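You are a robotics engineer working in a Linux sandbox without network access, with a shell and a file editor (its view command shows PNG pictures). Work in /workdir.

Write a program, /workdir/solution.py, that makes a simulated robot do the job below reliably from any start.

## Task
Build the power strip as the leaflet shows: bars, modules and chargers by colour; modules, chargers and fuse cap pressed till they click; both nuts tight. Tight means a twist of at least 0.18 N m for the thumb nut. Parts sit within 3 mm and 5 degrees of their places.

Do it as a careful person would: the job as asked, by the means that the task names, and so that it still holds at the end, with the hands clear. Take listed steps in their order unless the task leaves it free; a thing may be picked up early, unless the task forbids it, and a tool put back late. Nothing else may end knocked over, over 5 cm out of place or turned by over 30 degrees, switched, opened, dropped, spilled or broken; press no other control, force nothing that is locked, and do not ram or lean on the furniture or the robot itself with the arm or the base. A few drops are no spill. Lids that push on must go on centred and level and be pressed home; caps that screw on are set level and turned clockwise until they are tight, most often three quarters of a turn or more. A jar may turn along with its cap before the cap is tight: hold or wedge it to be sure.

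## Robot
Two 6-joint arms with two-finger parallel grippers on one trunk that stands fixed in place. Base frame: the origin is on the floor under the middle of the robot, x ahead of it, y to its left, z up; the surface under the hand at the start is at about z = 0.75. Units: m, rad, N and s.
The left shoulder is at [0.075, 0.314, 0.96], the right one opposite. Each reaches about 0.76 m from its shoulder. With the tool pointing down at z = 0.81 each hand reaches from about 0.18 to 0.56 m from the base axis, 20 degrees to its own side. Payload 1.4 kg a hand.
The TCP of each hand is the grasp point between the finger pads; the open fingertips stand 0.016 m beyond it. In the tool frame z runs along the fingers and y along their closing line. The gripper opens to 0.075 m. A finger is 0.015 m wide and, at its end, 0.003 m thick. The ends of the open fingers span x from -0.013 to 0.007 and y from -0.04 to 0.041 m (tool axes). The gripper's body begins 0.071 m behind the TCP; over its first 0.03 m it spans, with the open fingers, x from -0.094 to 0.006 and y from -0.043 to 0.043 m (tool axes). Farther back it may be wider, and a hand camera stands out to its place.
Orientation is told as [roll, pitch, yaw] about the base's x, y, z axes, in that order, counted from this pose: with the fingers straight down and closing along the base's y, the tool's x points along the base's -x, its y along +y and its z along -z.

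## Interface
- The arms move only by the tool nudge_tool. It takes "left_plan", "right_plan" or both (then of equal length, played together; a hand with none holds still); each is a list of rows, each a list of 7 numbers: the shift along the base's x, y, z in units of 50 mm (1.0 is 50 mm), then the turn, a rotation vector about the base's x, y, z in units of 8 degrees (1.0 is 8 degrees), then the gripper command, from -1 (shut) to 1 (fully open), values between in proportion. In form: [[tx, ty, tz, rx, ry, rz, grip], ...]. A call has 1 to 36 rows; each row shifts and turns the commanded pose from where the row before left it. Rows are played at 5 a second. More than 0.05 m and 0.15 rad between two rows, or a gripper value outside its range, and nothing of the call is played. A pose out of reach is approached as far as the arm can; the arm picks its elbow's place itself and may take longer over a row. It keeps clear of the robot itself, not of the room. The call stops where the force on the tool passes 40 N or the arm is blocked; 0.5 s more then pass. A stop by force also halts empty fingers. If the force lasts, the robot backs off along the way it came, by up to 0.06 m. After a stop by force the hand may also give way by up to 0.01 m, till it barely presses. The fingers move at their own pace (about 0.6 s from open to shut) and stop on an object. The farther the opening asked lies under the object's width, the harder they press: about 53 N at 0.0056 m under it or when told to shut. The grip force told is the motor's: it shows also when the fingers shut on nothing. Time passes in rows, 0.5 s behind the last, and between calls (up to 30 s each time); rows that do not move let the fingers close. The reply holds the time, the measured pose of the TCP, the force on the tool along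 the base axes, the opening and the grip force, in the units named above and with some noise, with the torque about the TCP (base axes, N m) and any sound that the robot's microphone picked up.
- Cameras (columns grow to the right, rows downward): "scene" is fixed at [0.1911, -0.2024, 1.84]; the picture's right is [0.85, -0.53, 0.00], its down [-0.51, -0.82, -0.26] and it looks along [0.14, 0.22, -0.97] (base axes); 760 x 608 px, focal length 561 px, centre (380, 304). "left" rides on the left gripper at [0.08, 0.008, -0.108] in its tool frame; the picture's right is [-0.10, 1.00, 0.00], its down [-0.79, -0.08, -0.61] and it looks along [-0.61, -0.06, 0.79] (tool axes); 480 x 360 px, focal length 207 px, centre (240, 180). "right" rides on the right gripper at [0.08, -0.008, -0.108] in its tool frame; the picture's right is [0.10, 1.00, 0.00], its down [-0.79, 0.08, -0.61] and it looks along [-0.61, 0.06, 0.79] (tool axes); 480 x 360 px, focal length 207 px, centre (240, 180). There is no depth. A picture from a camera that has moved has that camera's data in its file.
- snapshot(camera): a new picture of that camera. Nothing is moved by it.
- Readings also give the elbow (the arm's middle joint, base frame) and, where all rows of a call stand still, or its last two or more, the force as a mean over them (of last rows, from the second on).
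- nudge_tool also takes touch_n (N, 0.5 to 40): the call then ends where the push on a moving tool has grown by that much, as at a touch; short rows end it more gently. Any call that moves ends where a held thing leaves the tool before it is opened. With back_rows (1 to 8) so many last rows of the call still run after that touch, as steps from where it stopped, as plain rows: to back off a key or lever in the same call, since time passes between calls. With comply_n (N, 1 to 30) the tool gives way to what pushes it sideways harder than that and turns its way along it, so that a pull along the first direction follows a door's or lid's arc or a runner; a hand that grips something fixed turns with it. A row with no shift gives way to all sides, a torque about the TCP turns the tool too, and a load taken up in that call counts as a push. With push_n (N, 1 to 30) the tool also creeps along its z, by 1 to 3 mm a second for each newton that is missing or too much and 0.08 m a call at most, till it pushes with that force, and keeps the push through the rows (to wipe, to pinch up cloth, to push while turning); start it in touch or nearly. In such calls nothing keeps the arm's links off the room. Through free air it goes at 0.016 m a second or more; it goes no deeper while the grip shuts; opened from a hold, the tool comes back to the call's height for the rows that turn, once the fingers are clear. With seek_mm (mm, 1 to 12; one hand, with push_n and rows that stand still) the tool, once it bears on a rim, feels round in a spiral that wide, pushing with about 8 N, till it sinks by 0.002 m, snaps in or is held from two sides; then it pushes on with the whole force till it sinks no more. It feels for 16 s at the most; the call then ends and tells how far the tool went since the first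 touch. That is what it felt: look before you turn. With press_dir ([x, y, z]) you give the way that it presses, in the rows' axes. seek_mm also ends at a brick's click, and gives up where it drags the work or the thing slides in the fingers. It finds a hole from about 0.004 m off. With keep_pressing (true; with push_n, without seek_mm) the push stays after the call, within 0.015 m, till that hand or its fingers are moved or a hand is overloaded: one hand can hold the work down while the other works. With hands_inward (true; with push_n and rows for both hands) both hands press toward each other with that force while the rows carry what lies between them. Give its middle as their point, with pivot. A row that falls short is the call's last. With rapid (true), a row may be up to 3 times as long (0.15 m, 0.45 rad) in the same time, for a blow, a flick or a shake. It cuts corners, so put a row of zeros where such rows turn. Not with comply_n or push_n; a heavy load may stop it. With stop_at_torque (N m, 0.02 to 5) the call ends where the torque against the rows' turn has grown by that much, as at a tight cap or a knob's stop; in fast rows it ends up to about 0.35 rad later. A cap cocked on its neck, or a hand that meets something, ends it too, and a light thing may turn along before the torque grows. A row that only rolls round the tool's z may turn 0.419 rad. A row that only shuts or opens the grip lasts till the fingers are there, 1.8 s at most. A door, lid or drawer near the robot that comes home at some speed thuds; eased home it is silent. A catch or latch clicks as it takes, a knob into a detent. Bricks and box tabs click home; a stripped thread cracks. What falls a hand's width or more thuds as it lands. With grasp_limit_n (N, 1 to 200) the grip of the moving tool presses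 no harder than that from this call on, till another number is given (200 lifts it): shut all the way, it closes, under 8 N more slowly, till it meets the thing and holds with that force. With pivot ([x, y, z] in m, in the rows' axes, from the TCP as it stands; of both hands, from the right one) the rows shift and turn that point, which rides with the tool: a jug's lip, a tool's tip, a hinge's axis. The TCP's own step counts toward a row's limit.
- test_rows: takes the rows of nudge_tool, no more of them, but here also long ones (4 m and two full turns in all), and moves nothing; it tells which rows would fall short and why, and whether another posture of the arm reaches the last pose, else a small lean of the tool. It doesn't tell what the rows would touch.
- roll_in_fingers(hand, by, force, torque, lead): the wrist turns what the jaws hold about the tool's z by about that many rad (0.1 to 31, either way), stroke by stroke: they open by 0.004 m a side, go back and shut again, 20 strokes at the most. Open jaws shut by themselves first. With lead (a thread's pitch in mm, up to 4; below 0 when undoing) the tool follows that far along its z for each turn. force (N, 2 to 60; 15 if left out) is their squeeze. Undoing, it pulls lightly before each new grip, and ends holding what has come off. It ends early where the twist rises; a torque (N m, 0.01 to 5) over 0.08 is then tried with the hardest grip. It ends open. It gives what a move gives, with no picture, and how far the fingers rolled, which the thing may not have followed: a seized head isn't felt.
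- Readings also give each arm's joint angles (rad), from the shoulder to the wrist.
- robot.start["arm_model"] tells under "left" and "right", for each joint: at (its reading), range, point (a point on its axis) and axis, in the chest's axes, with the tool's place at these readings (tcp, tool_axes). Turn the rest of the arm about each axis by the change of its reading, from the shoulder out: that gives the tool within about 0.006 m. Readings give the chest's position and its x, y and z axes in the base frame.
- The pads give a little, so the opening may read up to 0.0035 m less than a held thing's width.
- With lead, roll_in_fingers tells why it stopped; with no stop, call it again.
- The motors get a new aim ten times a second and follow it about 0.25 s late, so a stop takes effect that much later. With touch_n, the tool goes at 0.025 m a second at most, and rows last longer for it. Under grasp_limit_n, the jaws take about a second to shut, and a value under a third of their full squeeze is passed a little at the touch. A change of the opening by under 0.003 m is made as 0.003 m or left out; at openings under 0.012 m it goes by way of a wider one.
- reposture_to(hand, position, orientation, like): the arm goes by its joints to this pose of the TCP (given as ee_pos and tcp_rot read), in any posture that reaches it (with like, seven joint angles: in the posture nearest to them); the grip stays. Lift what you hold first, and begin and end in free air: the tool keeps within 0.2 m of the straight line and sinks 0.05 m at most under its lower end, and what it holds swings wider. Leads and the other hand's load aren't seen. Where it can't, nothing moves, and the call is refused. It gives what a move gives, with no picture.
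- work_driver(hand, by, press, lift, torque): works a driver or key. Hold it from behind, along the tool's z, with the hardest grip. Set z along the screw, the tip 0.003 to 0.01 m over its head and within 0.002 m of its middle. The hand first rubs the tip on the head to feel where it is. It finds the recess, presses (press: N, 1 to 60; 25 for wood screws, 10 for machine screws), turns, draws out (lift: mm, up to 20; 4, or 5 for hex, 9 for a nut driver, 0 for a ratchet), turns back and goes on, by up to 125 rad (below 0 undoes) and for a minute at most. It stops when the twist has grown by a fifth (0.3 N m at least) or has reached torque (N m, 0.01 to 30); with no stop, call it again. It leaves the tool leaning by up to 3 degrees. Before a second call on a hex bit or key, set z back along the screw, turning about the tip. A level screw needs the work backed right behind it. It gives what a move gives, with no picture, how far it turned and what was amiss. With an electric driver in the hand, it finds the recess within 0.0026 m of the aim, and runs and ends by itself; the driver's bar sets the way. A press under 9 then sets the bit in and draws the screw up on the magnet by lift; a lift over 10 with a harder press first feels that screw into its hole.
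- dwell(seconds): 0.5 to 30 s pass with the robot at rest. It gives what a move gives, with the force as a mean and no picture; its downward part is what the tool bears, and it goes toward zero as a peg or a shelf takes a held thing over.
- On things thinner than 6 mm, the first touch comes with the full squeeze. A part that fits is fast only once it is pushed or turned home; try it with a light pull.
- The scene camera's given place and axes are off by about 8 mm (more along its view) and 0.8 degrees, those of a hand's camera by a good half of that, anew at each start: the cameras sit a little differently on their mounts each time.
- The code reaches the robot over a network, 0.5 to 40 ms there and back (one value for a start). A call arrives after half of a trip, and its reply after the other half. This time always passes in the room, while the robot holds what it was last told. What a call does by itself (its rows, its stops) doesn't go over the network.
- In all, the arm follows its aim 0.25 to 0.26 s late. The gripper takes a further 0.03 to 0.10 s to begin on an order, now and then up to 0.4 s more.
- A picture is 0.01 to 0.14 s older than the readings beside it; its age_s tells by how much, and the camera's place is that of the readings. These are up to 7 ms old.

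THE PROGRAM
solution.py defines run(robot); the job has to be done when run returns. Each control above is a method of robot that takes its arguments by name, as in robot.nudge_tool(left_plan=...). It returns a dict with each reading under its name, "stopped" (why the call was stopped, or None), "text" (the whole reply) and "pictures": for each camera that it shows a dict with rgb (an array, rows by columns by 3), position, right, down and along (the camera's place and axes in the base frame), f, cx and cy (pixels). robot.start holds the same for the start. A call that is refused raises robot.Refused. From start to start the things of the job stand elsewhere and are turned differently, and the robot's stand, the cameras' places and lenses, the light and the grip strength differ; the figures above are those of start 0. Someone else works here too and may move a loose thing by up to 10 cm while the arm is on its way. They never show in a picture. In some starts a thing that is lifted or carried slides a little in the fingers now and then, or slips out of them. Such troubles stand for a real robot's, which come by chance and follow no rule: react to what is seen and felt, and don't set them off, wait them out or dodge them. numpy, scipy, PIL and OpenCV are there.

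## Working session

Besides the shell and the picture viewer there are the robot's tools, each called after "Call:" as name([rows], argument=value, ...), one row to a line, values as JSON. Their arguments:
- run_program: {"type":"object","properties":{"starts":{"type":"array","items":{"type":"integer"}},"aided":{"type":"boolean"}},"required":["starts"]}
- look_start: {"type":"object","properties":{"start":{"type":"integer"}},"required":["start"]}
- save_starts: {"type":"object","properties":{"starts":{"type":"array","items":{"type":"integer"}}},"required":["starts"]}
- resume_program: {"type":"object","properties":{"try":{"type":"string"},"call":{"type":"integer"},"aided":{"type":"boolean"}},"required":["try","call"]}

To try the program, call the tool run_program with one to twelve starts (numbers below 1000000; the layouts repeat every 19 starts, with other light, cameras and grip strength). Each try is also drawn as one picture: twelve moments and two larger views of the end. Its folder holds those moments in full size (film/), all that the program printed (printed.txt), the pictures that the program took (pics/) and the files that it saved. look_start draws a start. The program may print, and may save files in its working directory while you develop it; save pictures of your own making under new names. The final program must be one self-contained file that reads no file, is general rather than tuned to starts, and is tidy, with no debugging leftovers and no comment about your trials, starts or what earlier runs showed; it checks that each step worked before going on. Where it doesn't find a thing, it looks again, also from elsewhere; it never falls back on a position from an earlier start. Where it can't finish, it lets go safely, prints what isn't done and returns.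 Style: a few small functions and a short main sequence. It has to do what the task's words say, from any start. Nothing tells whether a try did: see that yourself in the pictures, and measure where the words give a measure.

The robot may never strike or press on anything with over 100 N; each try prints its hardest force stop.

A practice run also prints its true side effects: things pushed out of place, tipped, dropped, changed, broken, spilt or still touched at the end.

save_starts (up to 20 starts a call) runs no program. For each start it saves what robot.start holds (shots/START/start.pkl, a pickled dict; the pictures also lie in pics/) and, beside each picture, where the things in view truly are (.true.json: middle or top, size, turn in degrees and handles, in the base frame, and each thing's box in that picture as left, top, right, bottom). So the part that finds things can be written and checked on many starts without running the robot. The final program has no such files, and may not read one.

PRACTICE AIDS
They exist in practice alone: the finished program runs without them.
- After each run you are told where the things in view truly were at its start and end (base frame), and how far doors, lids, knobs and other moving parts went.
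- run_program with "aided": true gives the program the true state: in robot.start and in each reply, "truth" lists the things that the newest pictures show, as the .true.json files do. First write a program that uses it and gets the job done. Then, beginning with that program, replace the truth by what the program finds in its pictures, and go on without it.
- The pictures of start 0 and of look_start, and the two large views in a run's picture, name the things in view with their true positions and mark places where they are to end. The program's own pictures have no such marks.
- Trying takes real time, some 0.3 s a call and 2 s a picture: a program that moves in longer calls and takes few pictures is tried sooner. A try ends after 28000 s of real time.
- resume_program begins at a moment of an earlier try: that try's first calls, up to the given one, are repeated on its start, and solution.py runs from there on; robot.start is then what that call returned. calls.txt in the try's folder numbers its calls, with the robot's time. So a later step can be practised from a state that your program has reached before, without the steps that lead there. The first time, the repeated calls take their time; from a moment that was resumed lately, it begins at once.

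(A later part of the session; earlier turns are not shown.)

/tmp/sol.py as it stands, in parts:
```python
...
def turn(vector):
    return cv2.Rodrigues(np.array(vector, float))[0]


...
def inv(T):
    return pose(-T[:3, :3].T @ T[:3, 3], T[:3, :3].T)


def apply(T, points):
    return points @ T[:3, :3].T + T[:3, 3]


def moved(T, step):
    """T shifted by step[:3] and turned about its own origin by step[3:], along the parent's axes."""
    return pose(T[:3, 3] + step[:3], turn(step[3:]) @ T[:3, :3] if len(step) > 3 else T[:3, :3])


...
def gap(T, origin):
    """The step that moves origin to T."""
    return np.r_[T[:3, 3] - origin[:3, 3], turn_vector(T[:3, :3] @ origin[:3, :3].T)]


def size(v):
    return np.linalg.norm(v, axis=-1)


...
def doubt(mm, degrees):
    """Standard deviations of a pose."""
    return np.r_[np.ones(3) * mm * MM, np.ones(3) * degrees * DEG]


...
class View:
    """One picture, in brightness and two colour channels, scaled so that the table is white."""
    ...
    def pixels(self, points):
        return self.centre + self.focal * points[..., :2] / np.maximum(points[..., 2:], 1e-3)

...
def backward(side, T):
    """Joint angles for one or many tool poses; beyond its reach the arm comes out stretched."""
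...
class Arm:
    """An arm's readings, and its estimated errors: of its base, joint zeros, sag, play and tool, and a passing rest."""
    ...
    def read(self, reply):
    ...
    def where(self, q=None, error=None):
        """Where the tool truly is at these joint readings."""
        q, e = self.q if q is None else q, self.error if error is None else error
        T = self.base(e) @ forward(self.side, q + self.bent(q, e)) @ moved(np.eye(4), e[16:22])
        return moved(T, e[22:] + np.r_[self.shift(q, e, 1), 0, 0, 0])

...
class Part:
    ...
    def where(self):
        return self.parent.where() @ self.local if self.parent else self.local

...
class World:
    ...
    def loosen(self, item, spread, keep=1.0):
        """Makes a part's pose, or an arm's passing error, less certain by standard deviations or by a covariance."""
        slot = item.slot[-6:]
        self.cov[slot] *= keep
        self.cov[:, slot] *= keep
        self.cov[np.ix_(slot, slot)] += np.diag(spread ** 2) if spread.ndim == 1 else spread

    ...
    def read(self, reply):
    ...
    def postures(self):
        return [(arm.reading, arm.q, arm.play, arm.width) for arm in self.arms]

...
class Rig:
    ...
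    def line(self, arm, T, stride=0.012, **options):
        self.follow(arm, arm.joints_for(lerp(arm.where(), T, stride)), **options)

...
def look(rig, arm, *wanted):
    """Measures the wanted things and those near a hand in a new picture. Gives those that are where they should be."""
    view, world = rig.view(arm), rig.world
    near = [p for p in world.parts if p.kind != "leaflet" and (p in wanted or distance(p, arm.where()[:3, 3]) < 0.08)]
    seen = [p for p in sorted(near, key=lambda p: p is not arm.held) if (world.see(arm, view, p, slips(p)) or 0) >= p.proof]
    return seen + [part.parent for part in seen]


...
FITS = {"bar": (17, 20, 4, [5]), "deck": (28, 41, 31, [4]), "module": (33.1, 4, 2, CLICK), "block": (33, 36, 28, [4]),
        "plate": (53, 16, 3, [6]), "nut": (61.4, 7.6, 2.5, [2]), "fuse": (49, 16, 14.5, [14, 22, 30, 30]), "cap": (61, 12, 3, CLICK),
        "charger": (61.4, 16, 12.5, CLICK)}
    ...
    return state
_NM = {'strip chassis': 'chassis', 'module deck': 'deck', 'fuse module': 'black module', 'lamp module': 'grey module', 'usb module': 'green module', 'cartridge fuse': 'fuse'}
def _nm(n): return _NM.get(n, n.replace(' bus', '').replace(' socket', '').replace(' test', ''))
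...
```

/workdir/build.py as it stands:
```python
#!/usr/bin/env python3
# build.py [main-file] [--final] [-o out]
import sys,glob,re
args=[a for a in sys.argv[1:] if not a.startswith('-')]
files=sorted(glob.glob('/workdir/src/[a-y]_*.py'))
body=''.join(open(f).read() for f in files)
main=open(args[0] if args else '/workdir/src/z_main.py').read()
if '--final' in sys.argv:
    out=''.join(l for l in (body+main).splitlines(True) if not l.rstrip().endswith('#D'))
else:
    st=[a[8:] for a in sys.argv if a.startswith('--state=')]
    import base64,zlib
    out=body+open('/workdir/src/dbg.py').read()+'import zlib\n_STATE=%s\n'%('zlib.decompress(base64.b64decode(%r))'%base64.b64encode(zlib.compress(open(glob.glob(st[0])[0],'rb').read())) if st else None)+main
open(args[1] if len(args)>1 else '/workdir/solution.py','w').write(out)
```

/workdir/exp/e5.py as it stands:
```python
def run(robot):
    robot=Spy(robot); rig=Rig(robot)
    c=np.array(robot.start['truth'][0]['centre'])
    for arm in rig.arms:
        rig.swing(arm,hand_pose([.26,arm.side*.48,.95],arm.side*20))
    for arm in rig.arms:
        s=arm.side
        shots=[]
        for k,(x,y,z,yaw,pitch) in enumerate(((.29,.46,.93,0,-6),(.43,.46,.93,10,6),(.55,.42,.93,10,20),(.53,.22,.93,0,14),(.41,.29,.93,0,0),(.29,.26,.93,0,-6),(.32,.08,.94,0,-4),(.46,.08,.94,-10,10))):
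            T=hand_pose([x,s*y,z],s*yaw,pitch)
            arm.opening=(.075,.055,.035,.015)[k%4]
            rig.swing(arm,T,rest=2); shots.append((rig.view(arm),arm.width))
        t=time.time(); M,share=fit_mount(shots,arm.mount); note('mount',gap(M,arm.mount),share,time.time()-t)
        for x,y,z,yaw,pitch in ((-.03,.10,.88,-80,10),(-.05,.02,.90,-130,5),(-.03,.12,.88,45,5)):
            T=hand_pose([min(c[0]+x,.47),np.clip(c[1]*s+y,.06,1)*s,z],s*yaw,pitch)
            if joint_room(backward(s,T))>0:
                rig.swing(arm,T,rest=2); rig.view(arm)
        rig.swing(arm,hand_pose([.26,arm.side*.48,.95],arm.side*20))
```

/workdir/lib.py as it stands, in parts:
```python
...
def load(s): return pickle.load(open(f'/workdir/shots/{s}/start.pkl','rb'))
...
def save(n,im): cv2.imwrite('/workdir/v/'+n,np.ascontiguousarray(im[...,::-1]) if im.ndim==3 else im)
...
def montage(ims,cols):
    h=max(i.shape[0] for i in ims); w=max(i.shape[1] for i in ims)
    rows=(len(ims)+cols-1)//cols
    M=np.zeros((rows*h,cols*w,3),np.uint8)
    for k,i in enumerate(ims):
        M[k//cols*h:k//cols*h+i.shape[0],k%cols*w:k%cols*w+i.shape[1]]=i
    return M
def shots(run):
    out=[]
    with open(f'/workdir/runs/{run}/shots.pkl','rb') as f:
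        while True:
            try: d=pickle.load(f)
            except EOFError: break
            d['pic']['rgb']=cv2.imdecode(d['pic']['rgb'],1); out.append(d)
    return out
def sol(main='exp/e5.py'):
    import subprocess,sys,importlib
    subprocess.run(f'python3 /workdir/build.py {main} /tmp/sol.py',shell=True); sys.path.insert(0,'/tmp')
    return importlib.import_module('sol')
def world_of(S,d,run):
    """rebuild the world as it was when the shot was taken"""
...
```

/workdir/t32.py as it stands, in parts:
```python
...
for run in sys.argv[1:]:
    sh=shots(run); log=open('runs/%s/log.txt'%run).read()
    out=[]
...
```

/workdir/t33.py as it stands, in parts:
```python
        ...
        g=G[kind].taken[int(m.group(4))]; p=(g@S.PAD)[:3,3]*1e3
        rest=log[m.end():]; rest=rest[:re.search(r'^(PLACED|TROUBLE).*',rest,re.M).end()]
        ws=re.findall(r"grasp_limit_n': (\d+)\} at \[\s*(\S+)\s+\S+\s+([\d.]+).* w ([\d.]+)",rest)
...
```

```bash
cd /workdir && export OMP_NUM_THREADS=1 && cat > t34.py <<'E'
from lib import *
import sys
S=sol(); S.note=lambda *a:None
np.set_printoptions(precision=2,suppress=True,linewidth=220,floatmode='fixed')
run=sys.argv[1]; sh=shots(run); k=int(sys.argv[4]) if len(sys.argv)>4 else 0
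prev=None
for i in range(int(sys.argv[2]),int(sys.argv[3]),2):
    a=sh[i]['arms'][k]; q=a['q']; qa=S.backward(a['side'],a['aim']); q0=S.backward(a['side'],S.moved(a['aim'],-prev['trim'])) if prev else q
    if prev: print(i,'dq',(q-prev['q'])/S.DEG,'ask',(q0-prev['q'])/S.DEG,'trim',(a['trim']/S.doubt(1,1)).round(1))
    else: print(q/S.DEG)
    prev=a
E
python3 t34.py 034_start77 28 66 | sed -E 's/ +/ /g'; sed -n '/over brown bar/,$p' runs/034_start77/log.txt | grep -E "^#[0-9]+ [0-9]" | head -12 | cut -c1-120
```

```text
[-31.70 64.91 41.54 55.72 -23.45 -48.18]
30 dq [ -1.67 11.18 -22.43 14.41 4.48 0.13] ask [ -1.91 11.34 -22.64 14.41 5.21 0.49] trim [ 0.30 -1.20 4.00 -0.20 -0.40 0.10]
32 dq [-0.15 0.81 -0.22 0.34 0.43 0.07] ask [-0.30 0.86 0.46 -0.55 0.59 -0.08] trim [ 1.00 -1.90 4.70 -0.40 -0.70 0.00]
34 dq [-0.23 -2.31 6.21 -3.86 0.96 0.54] ask [-0.38 0.10 0.69 -0.92 1.21 0.76] trim [ 2.00 -2.60 7.30 -0.50 -0.80 -0.00]
36 dq [ 0.11 0.82 -1.86 -0.77 -0.73 -0.73] ask [ 0.11 0.97 -1.67 -1.10 -1.15 -0.96] trim [ 1.70 -3.00 7.30 -0.50 -0.80 -0.10]
38 dq [ 0.08 1.74 -4.35 2.13 -0.36 -0.03] ask [ 0.13 0.84 -1.23 0.36 -0.60 -0.03] trim [ 0.70 -2.50 7.30 -0.50 -0.80 -0.10]
40 dq [ 0.06 -1.81 3.54 -0.94 -0.14 -0.05] ask [ 0.27 0.51 0.71 0.21 -0.42 -0.12] trim [ 0.70 -2.50 7.30 -0.50 -0.80 -0.10]
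42 dq [ 0.04 0.83 -2.35 1.40 0.02 0.00] ask [ 0.33 2.06 -3.43 1.73 -0.45 -0.20] trim [ 0.40 -1.70 7.30 -0.50 -0.80 -0.00]
44 dq [ 0.09 -1.57 3.83 -1.72 -0.23 0.06] ask [ 0.33 1.17 -1.08 0.66 -0.46 -0.14] trim [ 0.70 -1.20 6.70 -0.40 -0.70 -0.00]
46 dq [ 0.06 1.73 -3.64 2.21 -0.02 -0.09] ask [ 0.31 2.79 -4.91 2.56 -0.21 -0.02] trim [ 0.80 -0.60 5.60 -0.30 -0.50 0.10]
48 dq [ 0.22 0.76 -1.39 0.63 -0.23 -0.10] ask [ 0.29 1.37 -1.25 0.17 -0.39 0.08] trim [ 0.80 -0.60 5.60 -0.30 -0.50 0.10]
50 dq [-0.31 -0.86 0.83 0.44 1.62 0.82] ask [-0.42 0.11 0.73 0.13 1.76 0.99] trim [ 0.80 -0.70 3.80 -0.30 -0.50 0.00]
52 dq [-0.17 0.77 -0.83 -0.43 -1.02 -0.93] ask [-0.29 0.91 -0.71 -0.96 -1.36 -0.90] trim [ 0.70 -0.80 3.80 -0.40 -0.40 0.10]
54 dq [-0.32 -0.53 2.14 -1.45 1.85 1.00] ask [-0.45 0.04 0.72 -0.79 1.86 1.13] trim [ 1.20 -1.50 6.20 -0.60 -0.60 0.00]
56 dq [ 0.00 -7.81 15.25 -10.84 -1.03 -0.78] ask [ -0.13 -8.25 16.58 -11.73 -1.27 -1.01] trim [ 0.60 -1.30 4.70 -0.50 -0.50 0.00]
58 dq [-0.39 0.08 -0.54 1.17 1.91 0.80] ask [-0.53 0.82 -0.53 0.85 2.20 0.99] trim [ 0.80 -1.50 3.60 -0.50 -0.50 0.00]
60 dq [-0.03 1.25 -1.21 0.75 0.02 0.11] ask [ 0.06 1.76 -1.75 0.90 0.00 0.04] trim [ 1.60 -1.70 4.80 -0.60 -0.60 -0.00]
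62 dq [ 0.03 0.90 -0.61 -0.28 -0.01 -0.03] ask [ 0.11 1.02 -0.14 -0.54 -0.08 -0.01] trim [ 1.60 -1.70 4.80 -0.60 -0.60 -0.00]
64 dq [ 0.10 1.02 -2.01 1.00 -0.01 -0.04] ask [ 0.20 1.38 -0.96 0.26 -0.24 0.19] trim [ 1.00 -1.60 4.80 -0.60 -0.60 0.00]
#49 121.5 l 20  at [633.5 170.4 815.2] lag [ 2.8 -0.2 -1.2] F [-3.7  0.6 -0.1] w 28.0
#51 123.0 l 3  at [639.4 168.5 796. ] lag [ 2.8  1.5 -1.6] F [-2.4  0.4  0.4] w 17.1
#52 123.9 l 2  at [639.9 171.6 794.3] lag [1.7 1.8 1.2] F [ 1.3  0.3 -0.4] w 17.1
#54 125.2 l 2  at [640.1 171.2 794. ] lag [1.8 0.4 4.4] F [ 0.4 -0.3  0.6] w 17.1
#55 126.4 l 3  at [647.7 171.4 779.9] lag [-0.2 -0.3 -2.5] F [ 5.6 -1.4 -0.2] w 17.1
#56 127.3 l 2  at [643.6 171.4 776.6] lag [ 0.4 -0.8  1.8] F [-1.7  0.3  0.5] w 17.1
#57 128.2 l 2  at [645.  170.9 778.9] lag [ 1.1 -0.4  1.1] F [-1.1  0.5 -0.1] w 17.1
#59 130.8 l 2 {'grasp_limit_n': 6} at [642.4 170.6 775.3] lag [4.1 0.2 4.5] F [ 0.7 -0.1 -0.2] w 3.1
#60 132.8 l 7  at [639.9 171.3 799.2] lag [ 4.  -0.4 11. ] F [ 0.1  0.5 -1.4] w 2.8
#61 133.7 l 2 {'grasp_limit_n': 200} at [640.  171.3 799.4] lag [ 3.9 -0.7 10.8] F [ 1.1 -0.3 -1.4] w 2.2
#63 137.6 l 14  at [518.5 -16.6 820.2] lag [ 0.5 -3.9  7.5] F [ 1.7 -0.9 -0.4] w 2.2
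#64 141.2 r 15  at [ 520.6 -246.3  892.3] lag [ 0.   1.6 -2.8] F [-3.  -0.4 -0.3] w 15.1
```

```bash
cd /workdir && export OMP_NUM_THREADS=1 && cat >> lib.py <<'E'
def light(run):
    out=[]
    with open(f'/workdir/runs/{run}/shots.pkl','rb') as f:
        while True:
            try: d=pickle.load(f)
            except EOFError: break
            del d['pic'],d['cov']; out.append(d)
    return out
E
cat > t35.py <<'E'
from lib import *
import sys,re,glob
S=sol(); S.note=lambda *a:None
rows=[]; per={}
for f in sorted(glob.glob('runs/%s*/log.txt'%sys.argv[1])):
    run=f.split('/')[1]; sh=light(run); last=None
    for l in open(f):
        m=re.match(r'#\d+ shot (\d+)',l)
        if m: last=int(m.group(1))
        if l.startswith('KEEP') and ' over ' in l: name=l.split(' over ')[1].split(' RSS')[0]; k=0; key=(run[9:],name,l.split()[1]); per[key]=[0,0,0]
        m=re.match(r'  off ([-\d.]+) \[(.*?)\] \[(.*?)\] (\w+)',l)
        if m:
            o=np.array(m.group(2).split(),float); k+=1; a=[a for a in sh[last]['arms'] if a['held'] is not None][0]
            per[key]=[k,per[key][1]+(m.group(4)=='True'),round(a['q'][2]/S.DEG)]
            if o[2]>S.FITS[name.split()[-1]][1]+.5 and m.group(4)=='False' and k<12: rows.append((a['q'][2]/S.DEG,np.hypot(*o[:2])))
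rows=np.array(rows)
for a,b in ((0,22),(22,26),(26,30),(30,35),(35,40),(40,50),(50,70),(70,180)):
    r=rows[(rows[:,0]>=a)&(rows[:,0]<b),1]; print(a,b,len(r),len(r) and (np.median(r).round(2),np.percentile(r,90).round(2)))
for kind in S.FITS: print(kind,' '.join('%s:%d/%d@%d'%(k[0],*v) for k,v in per.items() if k[1].split()[-1]==kind))
E
python3 t35.py 034
```

```text
0 22 5 (np.float64(3.76), np.float64(9.72))
22 26 3 (np.float64(2.9), np.float64(3.74))
26 30 2 (np.float64(9.54), np.float64(10.11))
30 35 0 0
35 40 4 (np.float64(1.71), np.float64(2.28))
40 50 69 (np.float64(1.33), np.float64(2.26))
50 70 113 (np.float64(1.0), np.float64(2.47))
70 180 72 (np.float64(1.19), np.float64(2.25))
bar 77:94/25@87 77:8/0@88 77:22/2@58 77:32/12@67 79:7/0@66 79:8/0@54 79:6/0@55 81:6/0@53 81:8/0@45 81:11/1@44 83:7/0@96 85:7/0@78 85:19/4@58 85:9/0@48 86:8/0@67 87:20/2@69 87:6/0@68 87:8/0@50 90:9/0@46 90:12/2@58 90:8/1@48 92:7/0@50 92:12/1@46 92:8/0@48 93:6/0@58 93:11/1@85 93:39/18@73
deck 77:5/0@71 79:5/0@56 85:4/0@66 87:5/0@56 90:8/0@79 92:4/0@59 93:5/0@86
module 77:4/0@55 77:4/0@51 77:6/1@46 77:4/0@46 77:4/0@87 77:4/0@52 79:5/1@86 79:19/6@80 85:4/0@66 85:4/0@62 85:3/0@58 85:6/1@51 85:4/0@47 85:4/0@44 87:7/1@59 87:4/0@50 87:4/0@53 87:5/1@48 87:4/0@79 87:3/0@78 90:3/0@68 90:4/0@58 90:11/4@53 90:4/0@51 90:4/0@90 90:4/0@94 92:5/1@71 92:4/0@62 92:3/0@55 92:6/1@49 92:6/1@45 92:3/0@39 93:7/2@86 93:4/0@70 93:4/0@54 93:6/1@54 93:4/0@50 93:3/0@112
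block 77:5/0@51 77:6/0@51 85:6/0@91 85:6/0@67 87:8/2@68 87:7/1@74 90:5/1@44 90:5/0@99 92:6/0@87 92:6/0@61 93:6/0@46 93:5/0@107
plate 77:7/0@45 85:7/0@53 87:28/10@56 90:13/3@72 92:55/25@50 92:14/4@51 93:12/2@88
nut 77:4/0@47 77:4/0@58 85:7/0@115 85:9/3@62 87:8/2@68 87:4/0@61 90:9/2@55 90:7/1@83 92:6/1@102 92:6/1@88 93:5/0@118 93:5/0@99
fuse 77:5/0@45 85:6/0@64 87:12/3@26 90:4/0@64 92:3/0@58 93:1/0@73
cap 77:10/3@108 77:9/2@51 85:9/2@65 90:10/4@61 92:13/7@71
charger 77:10/4@55 77:5/0@52 77:10/2@53 90:5/1@61 90:4/0@101 90:5/1@71 92:2/0@70 92:4/0@84 92:5/0@56
```

```bash
cd /workdir && export OMP_NUM_THREADS=1 && cat > ins.py <<'E'
# ins.py RUN 'name' [nth] [from] [to]: insertion steps with truth relative to chassis
from lib import *
import sys,re
S=sol(); S.note=lambda *a:None
run,name=sys.argv[1:3]; nth,lo,hi=[int(x) for x in sys.argv[3:]+['0','0','999'][len(sys.argv)-3:]]
sh=light(run); log=open('runs/%s/log.txt'%run).read()
seg=log.split(' over %s RSS'%name)[nth+1]; seg=seg[:re.search(r'^(PLACED|TROUBLE).*',seg,re.M).end()]
q=''; k=0
for l in seg.split('\n'):
    m=re.match(r'#\d+ shot (\d+)',l)
    if m: last=int(m.group(1))
    m=re.match(r'see (.)\w+ %s \d+ (\S+) (.)'%name,l)
    if m: q+=' %s%s%s'%(m.group(1),m.group(2)[1:],'!'*(m.group(3)=='T'))
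    m=re.match(r'  off ([-\d.]+) \[(.*?)\] \[(.*?)\] (\w+) \[(.*)\]',l)
    if m or l.startswith(('PRESSED','PLACED','TROUBLE')):
        T=[t for i in (last,last-1) for t in sh[i]['truth'] or []]; tt=''
        ch=[t for t in T if t['name']=='strip chassis']; a=[a for a in sh[last]['arms'] if a['held'] is not None]
        c=sorted([t for t in T if S._nm(t['name'])==name],key=lambda t:S.size(t['centre']-a[0]['reading'][:3,3]) if a else 0)
        if ch and c: tt='T%s t%s y%d'%((S.turn(-S.Z*ch[0]['yaw']*S.DEG)@(np.array(c[0]['centre'])-ch[0]['centre'])*1e3).round(),c[0].get('tilt'),(c[0]['yaw']-ch[0]['yaw']+90)%180-90)
        if lo<=k<hi: print(re.sub(' +',' ','%d%s %s | %s'%(last,q,tt,'h%s ->[%s] %s F%s'%(m.group(1),m.group(2),'HOP '+m.group(3) if m.group(4)=='True' else '',m.group(5).split()[2]) if m else l)).replace('[ ','[').replace(' ]',']'))
        q=''; k+=1
E
python3 ins.py 034_start93 'blue bar'
```

```text
87 l.84 l.92! r.85 T[-4. 19. 26.] t1 y1 | h46.1 ->[1. -0.9 30.9 -0. 0. 0.] F-0.2
89 l.79 r.88 T[9. 18. 15.] t1 y0 | h31.5 ->[-1.3 -1.2 21.2 -0. 0.1 -0.2] F-0.4
91 l.91! r.64! T[8. 17. 5.] t1 y0 | h22.9 ->[2.7 -0. 17.4 0.4 -0.7 -0.1] F-0.2
93 l.92! r.56! T[3. 19. 0.] t1 y0 | h24.6 ->[-1.3 0.2 19.4 0.1 -0.2 0.] F-1.3
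95 l.83 r.93 T[-4. 19. 1.] t1 y0 | h20.2 ->[-0.5 -0.9 17.6 -0.2 -0.2 0.1] F-0.2
97 l.83 r.68 T[-4. 18. -1.] t2 y1 | h18.9 ->[-1. 1. 16.4 0.4 0.1 0.1] F-0.4
99 l.68 r.58 T[-5. 20. -2.] t2 y1 | h17.1 ->[-0.5 0. 15.5 0.1 -0.1 0.] F1.
101 l.71 r.87 T[-5. 19. -3.] t2 y1 | h15.9 ->[-0.2 0.7 15.6 0.5 -0.1 0.] F2.
103 l.72 r.9 T[-5. 19. -3.] t2 y1 | h16.2 ->[0.1 -1.5 13.9 -0. -0.1 -0.1] HOP -0. 0. F0.5
105 l.75 r.87 T[-5. 17. -5.] t4 y1 | h14.2 ->[-0.3 -1.4 13. 0.1 0. -0.1] F0.7
107 l.74 r.84 T[-5. 17. -5.] t4 y1 | h13.5 ->[0.1 -1.1 12.7 0. 0.3 -0.3] F1.
109 l.78 r.84 T[-5. 17. -6.] t4 y1 | h13.8 ->[0.2 -0.9 12.6 0.4 0.4 -0.2] F1.5
111 l.77 r.83 T[-5. 17. -6.] t4 y1 | h13.8 ->[0.8 -0.4 14.5 -0.1 -0.3 -0.4] HOP 0. -0. F0.3
113 l.74 r.8 T[-4. 18. -5.] t4 y0 | h15.6 ->[-0.8 -0. 12.3 -0. 0.2 0.1] F5.6
115 l.7 r.72 T[-4. 18. -7.] t5 y0 | h13.4 ->[-1.9 0. 12.2 0. 0.4 0.] F4.8
117 l.74 r.76 T[-5. 18. -7.] t4 y0 | h12.9 ->[-1.3 -1.4 11.6 -0.3 0.4 0.1] HOP 0.4 0.2 F1.
119 l.71 r.76 T[-5. 18. -7.] t4 y1 | h12.5 ->[-0.2 -1.2 11.7 -0.5 0.2 -0.] F5.8
121 l.68 r.73 T[-4. 18. -7.] t4 y1 | h12.1 ->[-0.4 -1. 12.2 -0.5 0.1 -0.1] HOP -0.9 -0.1 F4.3
123 l.72 r.78 T[-5. 17. -7.] t4 y1 | h12.4 ->[1.5 -1.8 11.6 -0.7 -0.1 -0.] HOP 0.9 -0.3 F2.
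125 l.77 r.78 T[-4. 17. -7.] t4 y1 | h12.4 ->[1.6 -0.5 12.3 -0.3 -0.1 -0.6] HOP -0.3 0.6 F4.1
127 l.69 r.81 T[-4. 18. -7.] t4 y0 | h13.0 ->[0.7 -2.9 12. -0.5 -0.2 -0.] HOP -0.7 -0.6 F0.2
129 l.72 r.84 T[-5. 17. -7.] t5 y1 | h12.5 ->[1.2 -1.9 12. -0.3 -0.1 -0.2] F5.9
131 l.71 r.84 T[-5. 17. -7.] t5 y1 | h12.6 ->[0.9 -1. 12.5 -0.6 -0.1 -0.2] HOP 1.5 0.3 F3.8
133 l.72 r.85 T[-5. 17. -7.] t5 y1 | h13.0 ->[-2.8 -0.8 12.7 -0.8 0.3 -0.4] HOP -1.5 0.3 F5.6
135 l.73 r.82 T[-8. 18. -7.] t5 y0 | h13.8 ->[-2.6 -1.8 12.5 -1.1 0.4 0.2] HOP 0.8 -0.8 F3.7
137 l.74 r.81 T[-8. 17. -7.] t5 y1 | h14.4 ->[-1.2 -0.2 12.7 -1. 0.5 -0.2] HOP 0.6 0.9 F5.1
139 l.71 r.8 T[-6. 18. -7.] t5 y0 | h14.2 ->[-2.2 -0.8 12.3 -1.1 0.7 -0.] HOP -1.7 -0.5 F5.8
141 l.7 r.84 T[-6. 18. -7.] t5 y1 | h14.1 ->[0.9 -1.5 12.6 -1. 0.6 0.3] HOP 2. -0.3 F3.6
143 l.67 r.81 T[-3. 17. -7.] t4 y1 | h13.4 ->[1.1 -1.2 12. -1. 0.4 -0.3] HOP -1.2 0.9 F1.9
145 l.68 r.82 T[-3. 18. -7.] t4 y0 | h12.5 ->[1.9 -1.3 12.4 -0.9 0.1 -0.1] HOP -0.3 -1.1 F3.8
147 l.69 r.79 T[-3. 18. -7.] t4 y1 | h13.0 ->[4.8 4.8 12.5 0.3 -0.3 0.9] HOP 1.7 0.7 F4.
149 l.81! r.87 T[-2. 26. -7.] t4 y2 | h20.5 ->[-6.2 4.4 18.7 -0.1 0.5 0.7] HOP -1.8 0. F0.8
151 l.82! r.91 T[-8. 23. 0.] t1 y1 | h20.2 ->[-7.8 3.9 12.5 -0. 1. 0.9] F0.8
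153 l.78! r.92 T[-8. 23. -5.] t3 y1 | h21.1 ->[-6.1 2.6 17. 0.2 1.5 0.3] F1.1
155 l.83 r.94 T[-6. 20. 0.] t1 y0 | h20.0 ->[-5.3 1.5 13.3 0.2 1.2 0.4] F1.1
157 l.85 r.81 T[-5. 20. -3.] t2 y0 | h17.3 ->[-3.4 2.3 14.9 0.3 0.8 0.3] F1.9
159 l.93! r.84 T[-3. 20. -2.] t2 y0 | h18.9 ->[1.3 0.2 12.4 0.1 0.3 0.2] HOP 1.4 -0.9 F-0.3
161 l.89! r.9 T[-0. 19. -6.] t1 y0 | h12.6 ->[2.4 0.4 8. 0.2 -0.1 0.1] F-0.6
163 l.85 r.94 T[1. 19. -9.] t1 y0 | h8.8 ->[2.1 -0.3 3. 0.4 -0.2 -0.1] F-1.8
167 l.92 r.86 l.85 r.85 T[1. 18. -17.] t0 y0 | PRESSED False 5 [2.3 -0.1 1.2 0.2 -0.3 -0.1]
169 l.97 r.94 T[1. 18. -17.] t0 y0 | PLACED blue bar True [1.6 0. 0.3 1.6 -0.3 -0.]
```

```bash
cd /workdir && export OMP_NUM_THREADS=1 && python3 sh.py 034_start93 86 87 120 121 -s 1.9 -k 2 -n; sed -n '/install blue bar/,/  off/p' runs/034_start93/log.txt | grep -E "see.*blue bar|in hand|TRUE" | cut -c1-130
```

```text
see left blue bar 227 0.95 False [ 0.1  0.6  0.1 -0.3 -0.1  0.1]
see left blue bar 232 0.97 False [-0.  -0.2  0.1 -0.   0.1 -0. ]
see left blue bar 244 0.96 False [-0.1 -0.3  0.2  0.  -0.  -0. ]
  TRUE blue bar est [463.1 113.1 760.6] 93.1 true {'centre': [0.463, 0.11, 0.761], 'size': [0.289, 0.003, 0.018], 'yaw': -87.0, 't
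see left blue bar 136 0.95 False [-0.2  0.1 -0.  -0.1 -0.1 -0.1]
  TRUE blue bar est [461.9 114.  788.1] 92.8 true {'centre': [0.462, 0.111, 0.788], 'size': [0.289, 0.003, 0.018], 'yaw': -87.0, '
in hand [-0.6 -0.3  0.4  0.1  0.   0. ] 0.0024
see left blue bar 78 0.84 False [-0.1 -0.1  0.1 -0.4  0.1  0.1]
see left blue bar 77 0.92 True [-0.5 -3.4  2.   1.6 -0.1  0.2]
see right blue bar 81 0.85 False [ 7.4  5.  -1.9  0.6  0.1 -0.1]
```

View /workdir/v/a.png

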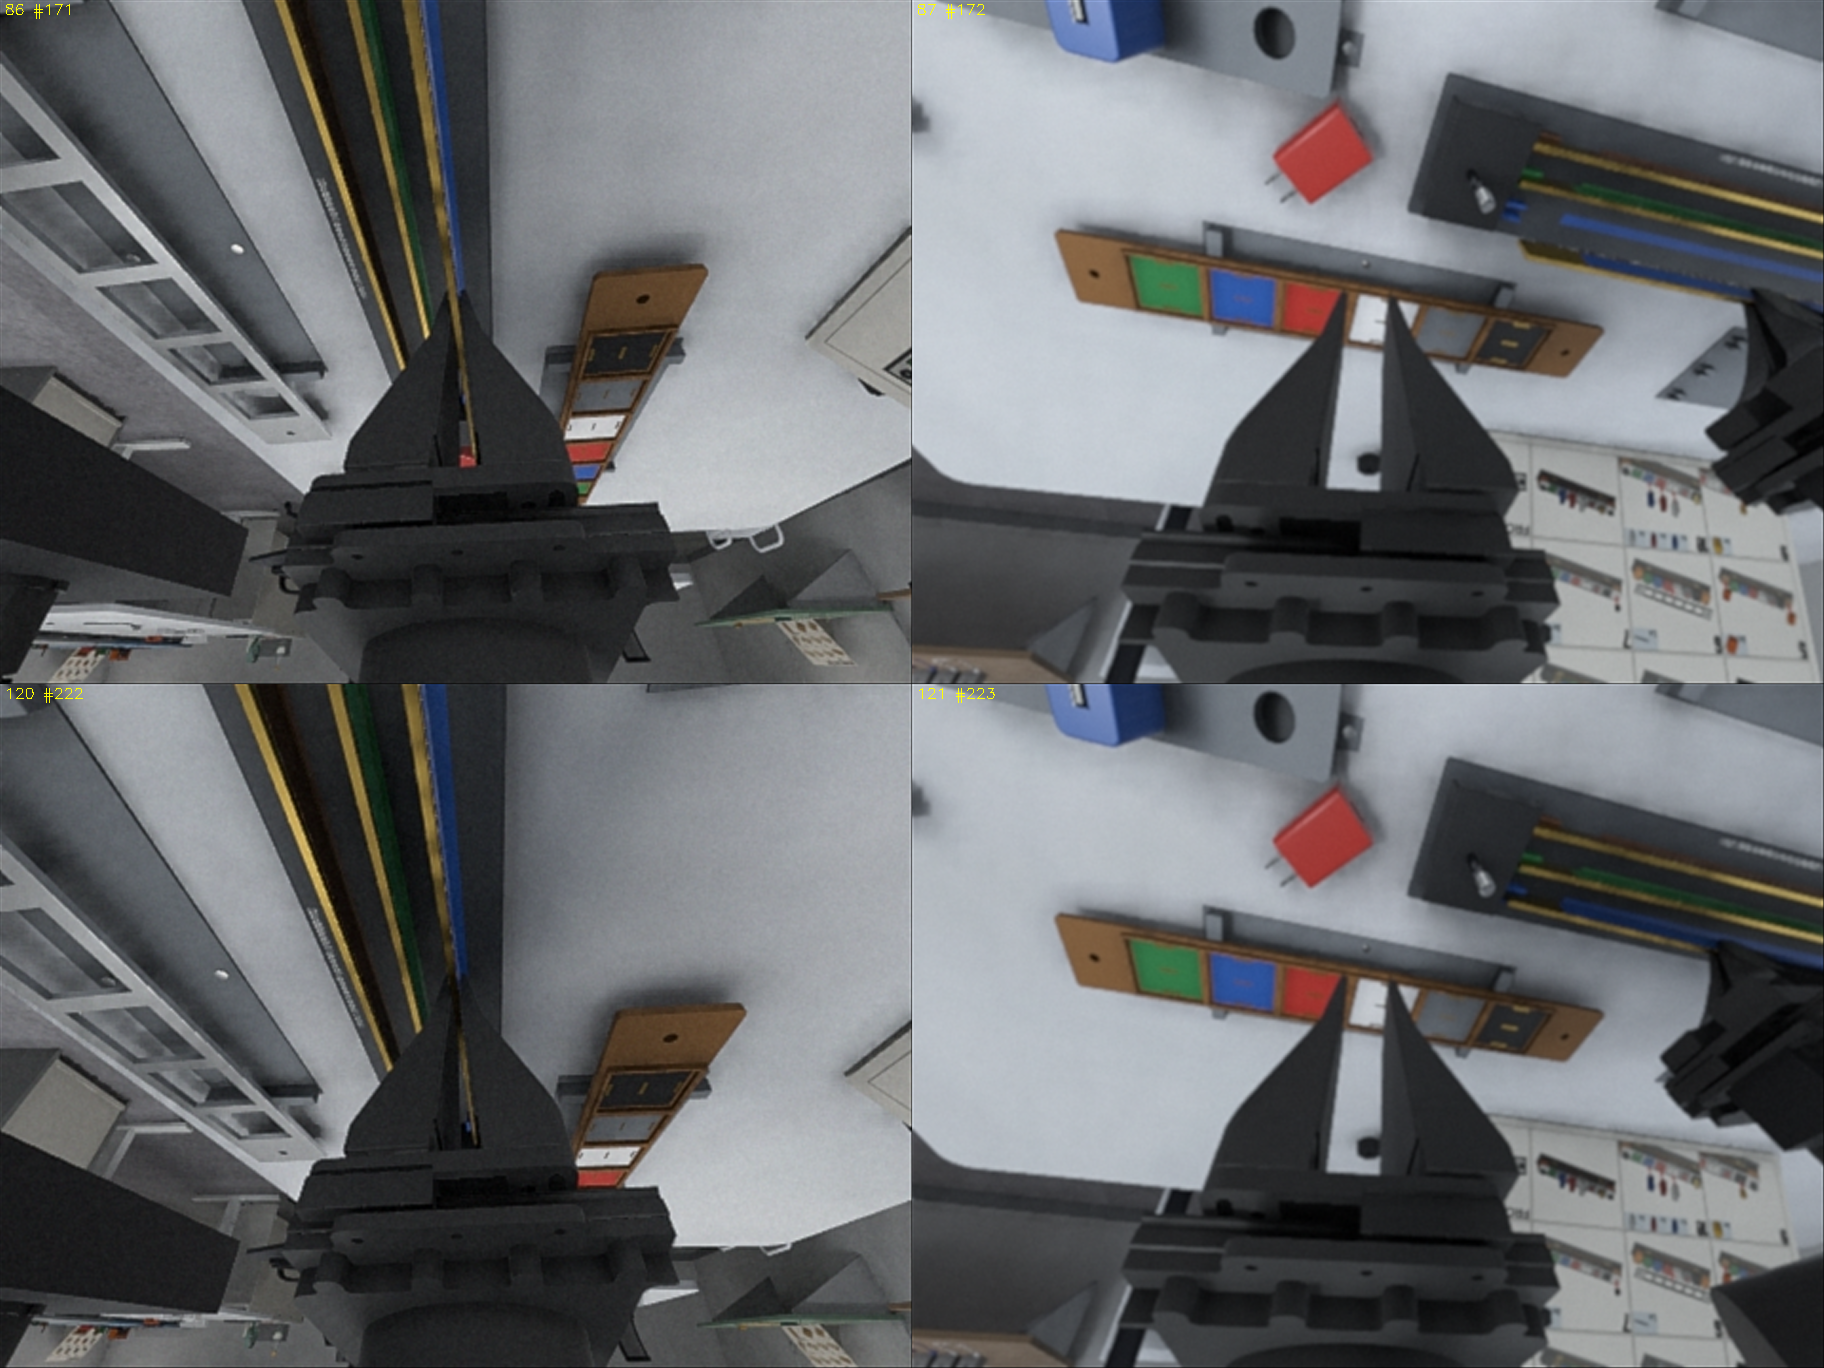

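```bash
cd /workdir && export OMP_NUM_THREADS=1 && cat > rp.py <<'E'
# rp.py KINDREGEX RUN... [-v]: replay the filter over recorded insertions; error of the estimated offset against truth
from lib import *
import sys,re,glob,os
from multiprocessing import Pool
S=sol(); NOTES=[]; S.note=lambda *a:NOTES.append(a)
V='-v' in sys.argv; args=[a for a in sys.argv[1:] if a!='-v']; MAXN=int(os.environ.get('N',30))
def some(run,lo,hi):
    out={}
    with open(f'/workdir/runs/{run}/shots.pkl','rb') as f:
        for i in range(hi+1):
            d=pickle.load(f)
            if i>=lo: d['pic']['rgb']=cv2.imdecode(d['pic']['rgb'],1); out[i]=d
    return out
def cases():
    for pat in args[1:]:
        for f in sorted(glob.glob('runs/%s*/log.txt'%pat)):
            log=open(f).read()
            for m in re.finditer(r'^KEEP \d+ over (%s)( RSS.*)?$'%args[0],log,re.M):
                a=log.rfind('in hand',0,m.start())
                if 'TROUBLE' in log[a:m.start()]: continue
                e=re.search(r'^(PRESSED|TROUBLE)',log[m.end():],re.M)
                if not e: continue
                idx=[int(x) for x in re.findall(r'shot (\d+)',log[m.end():m.end()+e.start()])]
                yield f.split('/')[1],m.group(1),int(re.findall(r'shot (\d+)',log[:a])[-1]),idx[0],min(idx[-1],idx[0]+MAXN)
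def one(c):
    run,name,i0,i1,i2=c; sh=some(run,i0,i2); w,arm,v=world_of(S,sh[i0],run); holder=arm; part=arm.held; out=[]; errs=[]
    class R: world=w; arms=w.arms; chassis=[p for p in w.parts if p.name=='chassis'][0]; view=staticmethod(lambda arm:v)
    for p in w.parts:
        if p.kind=='bar' and p.parent is R.chassis: p.shape=S.SHADED_BAR
    for i in range(i0,i2+1):
        d=sh[i]
        for a,s in zip(w.arms,d['arms']):
            way=S.size(S.gap(s['reading'],a.reading)*[1,1,1,.2,.2,.2])+abs(s['force'][2]-a.force[2])*1e-3
            for k in ('reading','q','play','width','force'): setattr(a,k,s[k])
            keep=np.exp(-way/.08); a.error=a.error.copy(); a.error[-6:]*=keep
            w.loosen(a,S.Arm.ERRORS[-6:]*np.sqrt(1-keep**2+min(way/5e-3,.3)),keep)
        arm=w.arms[d['arm']=='right']; v=S.View(d['pic'],arm,w.postures()); NOTES.clear()
        if i==i1 and part.kind=='bar': part.shape,part.measured_in=S.SHADED_BAR,None
        if i==i0: S.look(R,arm,part)
        elif i<i1+2 and run>='034': S.look(R,arm,R.chassis)
        else: S.look(R,arm,part,R.chassis)
        T=[t for j in (i,i+1,i-1) if j in sh and abs(sh[j]['call']-d['call'])<2 for t in sh[j]['truth'] or []]
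        c_=lambda p:S.apply(p.where(),(p.shape.low+p.shape.high)/2)
        ch=[t for t in T if t['name']=='strip chassis']; t=sorted([t for t in T if S._nm(t['name'])==name],key=lambda t:S.size(t['centre']-c_(part)))
        if ch and t and S.size(t[0]['centre']-c_(part))<.04:
            Rm=R.chassis.where()[:3,:3].T
            e=Rm@(c_(part)-c_(R.chassis)+[0,0,.001]-np.array(t[0]['centre'])+ch[0]['centre'])*1e3
            tilt=np.arccos(min(1,abs(part.where()[2,2])))/S.DEG
            if i>i1+2 and arm is not holder: errs.append([*e,tilt-t[0].get('tilt',0)])
            n=[n for n in NOTES if n[0]=='see' and n[2]==name]
            out.append('  %d %s err %s tilt %.1f/%s %s'%(i,arm.name[0],e,tilt,t[0].get('tilt'),n and '%d %.2f %s'%(n[0][3],n[0][4],'!'*int(n[0][5]))))
    errs=np.array(errs).reshape(-1,4)
    return c,errs,out
if __name__=='__main__':
    A=[]
    with Pool(2) as P:
        for c,errs,out in P.imap(one,list(cases())):
            if len(errs): A.append(np.sqrt((errs**2).mean(0))); print(c[0][9:],c[1],c[2:],'first',errs[0],'rms',A[-1],'max',np.abs(errs).max(0))
            if V: print('\n'.join(out))
    print('mean rms',np.mean(A,0).round(2).tolist())
E
time python3 rp.py '\w+ bar' 034
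```

```text
77 brown bar (25, 26, 56) first [ 2.   0.1 -1.   1.7] rms [2.8 1.1 0.6 1.6] max [4.5 2.  1.1 3.5]
77 green bar (246, 247, 277) first [-0.2 -0.5 -0.9  1. ] rms [1.8 0.5 0.7 1.3] max [3.2 0.8 1.  2.6]
77 blue bar (302, 303, 333) first [ 1.7 -0.7 -0.5 -0.2] rms [2.6 0.8 0.6 1.2] max [4.6 1.2 1.  1.8]
79 brown bar (25, 26, 45) first [ 1.4 -0.6 -1.3 -0.3] rms [1.3 0.2 1.2 1.1] max [1.6 0.6 1.7 1.8]
79 green bar (55, 56, 77) first [-0.2 -0.5 -0.1 -0.8] rms [0.8 0.3 0.3 0.7] max [1.4 0.7 0.7 1. ]
79 blue bar (83, 84, 101) first [ 1.8  0.3 -1.  -0.2] rms [0.8 0.2 0.8 0.2] max [1.8 0.3 1.1 0.3]
81 brown bar (25, 26, 43) first [ 0.1  0.4 -1.3  0.2] rms [0.4 0.4 1.6 0.5] max [0.7 0.8 2.  0.9]
81 green bar (49, 50, 71) first [-0.9 -0.5 -0.7 -0.8] rms [0.5 0.5 0.7 3. ] max [1.  0.7 1.3 3.9]
81 blue bar (80, 81, 108) first [ 1.6 -0.8  0.1 -1. ] rms [1.1 0.8 0.3 0.6] max [1.7 1.1 0.6 1. ]
83 brown bar (25, 26, 45) first [-0.9 -0.3 -1.3 -0.5] rms [0.4 0.4 1.3 0.7] max [0.9 0.7 1.7 1. ]
85 brown bar (25, 26, 45) first [-0.8  0.3 -2.1 -0.4] rms [0.7 0.3 2.  1.1] max [1.3 0.6 2.4 1.8]
85 green bar (51, 52, 82) first [-0.   0.1 -1.6 -0.6] rms [2.3 0.5 1.4 2. ] max [4.1 0.9 1.9 3.7]
85 blue bar (103, 104, 127) first [ 1.4 -0.2 -0.4 -0.1] rms [0.7 0.4 0.4 0.7] max [1.4 0.7 0.8 0.9]
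86 brown bar (25, 26, 47) first [ 0.3 -0.3 -0.7  0.1] rms [0.5 0.3 0.9 1.1] max [0.9 0.4 1.2 1.8]
87 brown bar (25, 26, 56) first [ 2.1 -0.4  0.4  1.1] rms [2.2 0.5 0.2 1.6] max [4.  1.1 0.5 3.7]
87 green bar (77, 78, 95) first [-0.7  0.1 -0.9  0.5] rms [0.4 0.5 0.7 0.4] max [0.7 1.2 1.1 0.5]
87 blue bar (101, 102, 123) first [ 0.7  0.7 -1.9  1.6] rms [0.9 0.8 1.6 1. ] max [2.  1.2 2.  1.6]
90 brown bar (25, 26, 49) first [-0.1  0.1 -1.8 -1. ] rms [0.5 0.3 1.1 0.8] max [1.  0.6 1.8 1. ]
90 green bar (55, 56, 81) first [ 3.5 -0.   1.7 -1.5] rms [2.7 0.6 1.9 1.7] max [4.2 1.  2.8 3.2]
90 blue bar (93, 94, 115) first [-0.4 -0.  -1.1 -0.5] rms [1.7 0.8 1.8 0.6] max [4.  1.2 4.2 1. ]
92 brown bar (25, 26, 45) first [ 0.4  0.  -2.3  1.1] rms [0.5 0.4 1.5 1.6] max [0.7 0.7 2.3 1.9]
92 green bar (51, 52, 81) first [-2.6 -0.4 -2.1  0.9] rms [1.3 0.4 1.1 0.9] max [2.6 0.8 2.1 1.6]
92 blue bar (87, 88, 109) first [ 0.  -0.1 -0.7  0.4] rms [0.8 0.5 1.2 0.6] max [1.3 0.9 1.8 0.8]
93 brown bar (25, 26, 43) first [-0.1  0.2 -0.3 -0.9] rms [1.2 0.3 0.7 0.8] max [1.8 0.5 1.2 1.4]
93 green bar (49, 50, 77) first [ 0.6 -0.3 -0.6 -1.2] rms [3.6 0.7 3.  1.5] max [6.3 1.6 3.9 3. ]
93 blue bar (83, 84, 114) first [-8.1  0.8 -1.6  0.8] rms [4.5 0.6 1.4 1.3] max [9.1 1.1 2.5 2.2]
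mean rms [1.42, 0.5, 1.12, 1.11]
real	1m42.861s
user	3m16.157s
sys	0m2.776s
```

```bash
cd /workdir && export OMP_NUM_THREADS=1 && cat > t36.py <<'E'
import sys; sys.argv=['x',r'\w+ bar','034']
from rp import *
ims=[]
for run,name,i0,i1,i2 in list(cases()):
    if run[-2:] in ('79','83','81','86'): continue
    sh=some(run,i1,i2)
    for i in (i1+3,i1+7,i1+13):
        d=sh[i]; w,arm,v=world_of(S,d,run); p=[a.held for a in w.arms if a.held][0]; L=S.inv(arm.where()@arm.mount)@p.where()
        P=min([S.apply(L,np.array([e*.1445,0,.009*np.sign(p.where()[2,2])])) for e in (-1,1)],key=S.size); u=v.pixels(P); s=3.2
        im=cv2.warpAffine(d['pic']['rgb'],np.float32([[s,0,60-u[0]*s],[0,s,70-u[1]*s]]),(165,115),flags=cv2.INTER_CUBIC)
        cv2.line(im,(60,95),(60,110),(255,0,0)); cv2.putText(im,run[-2:]+name[:2],(2,10),0,.4,(255,255,0)); ims.append(im)
save('a.png',montage(ims,9))
E
python3 t36.py
```

```text
(no output)
```

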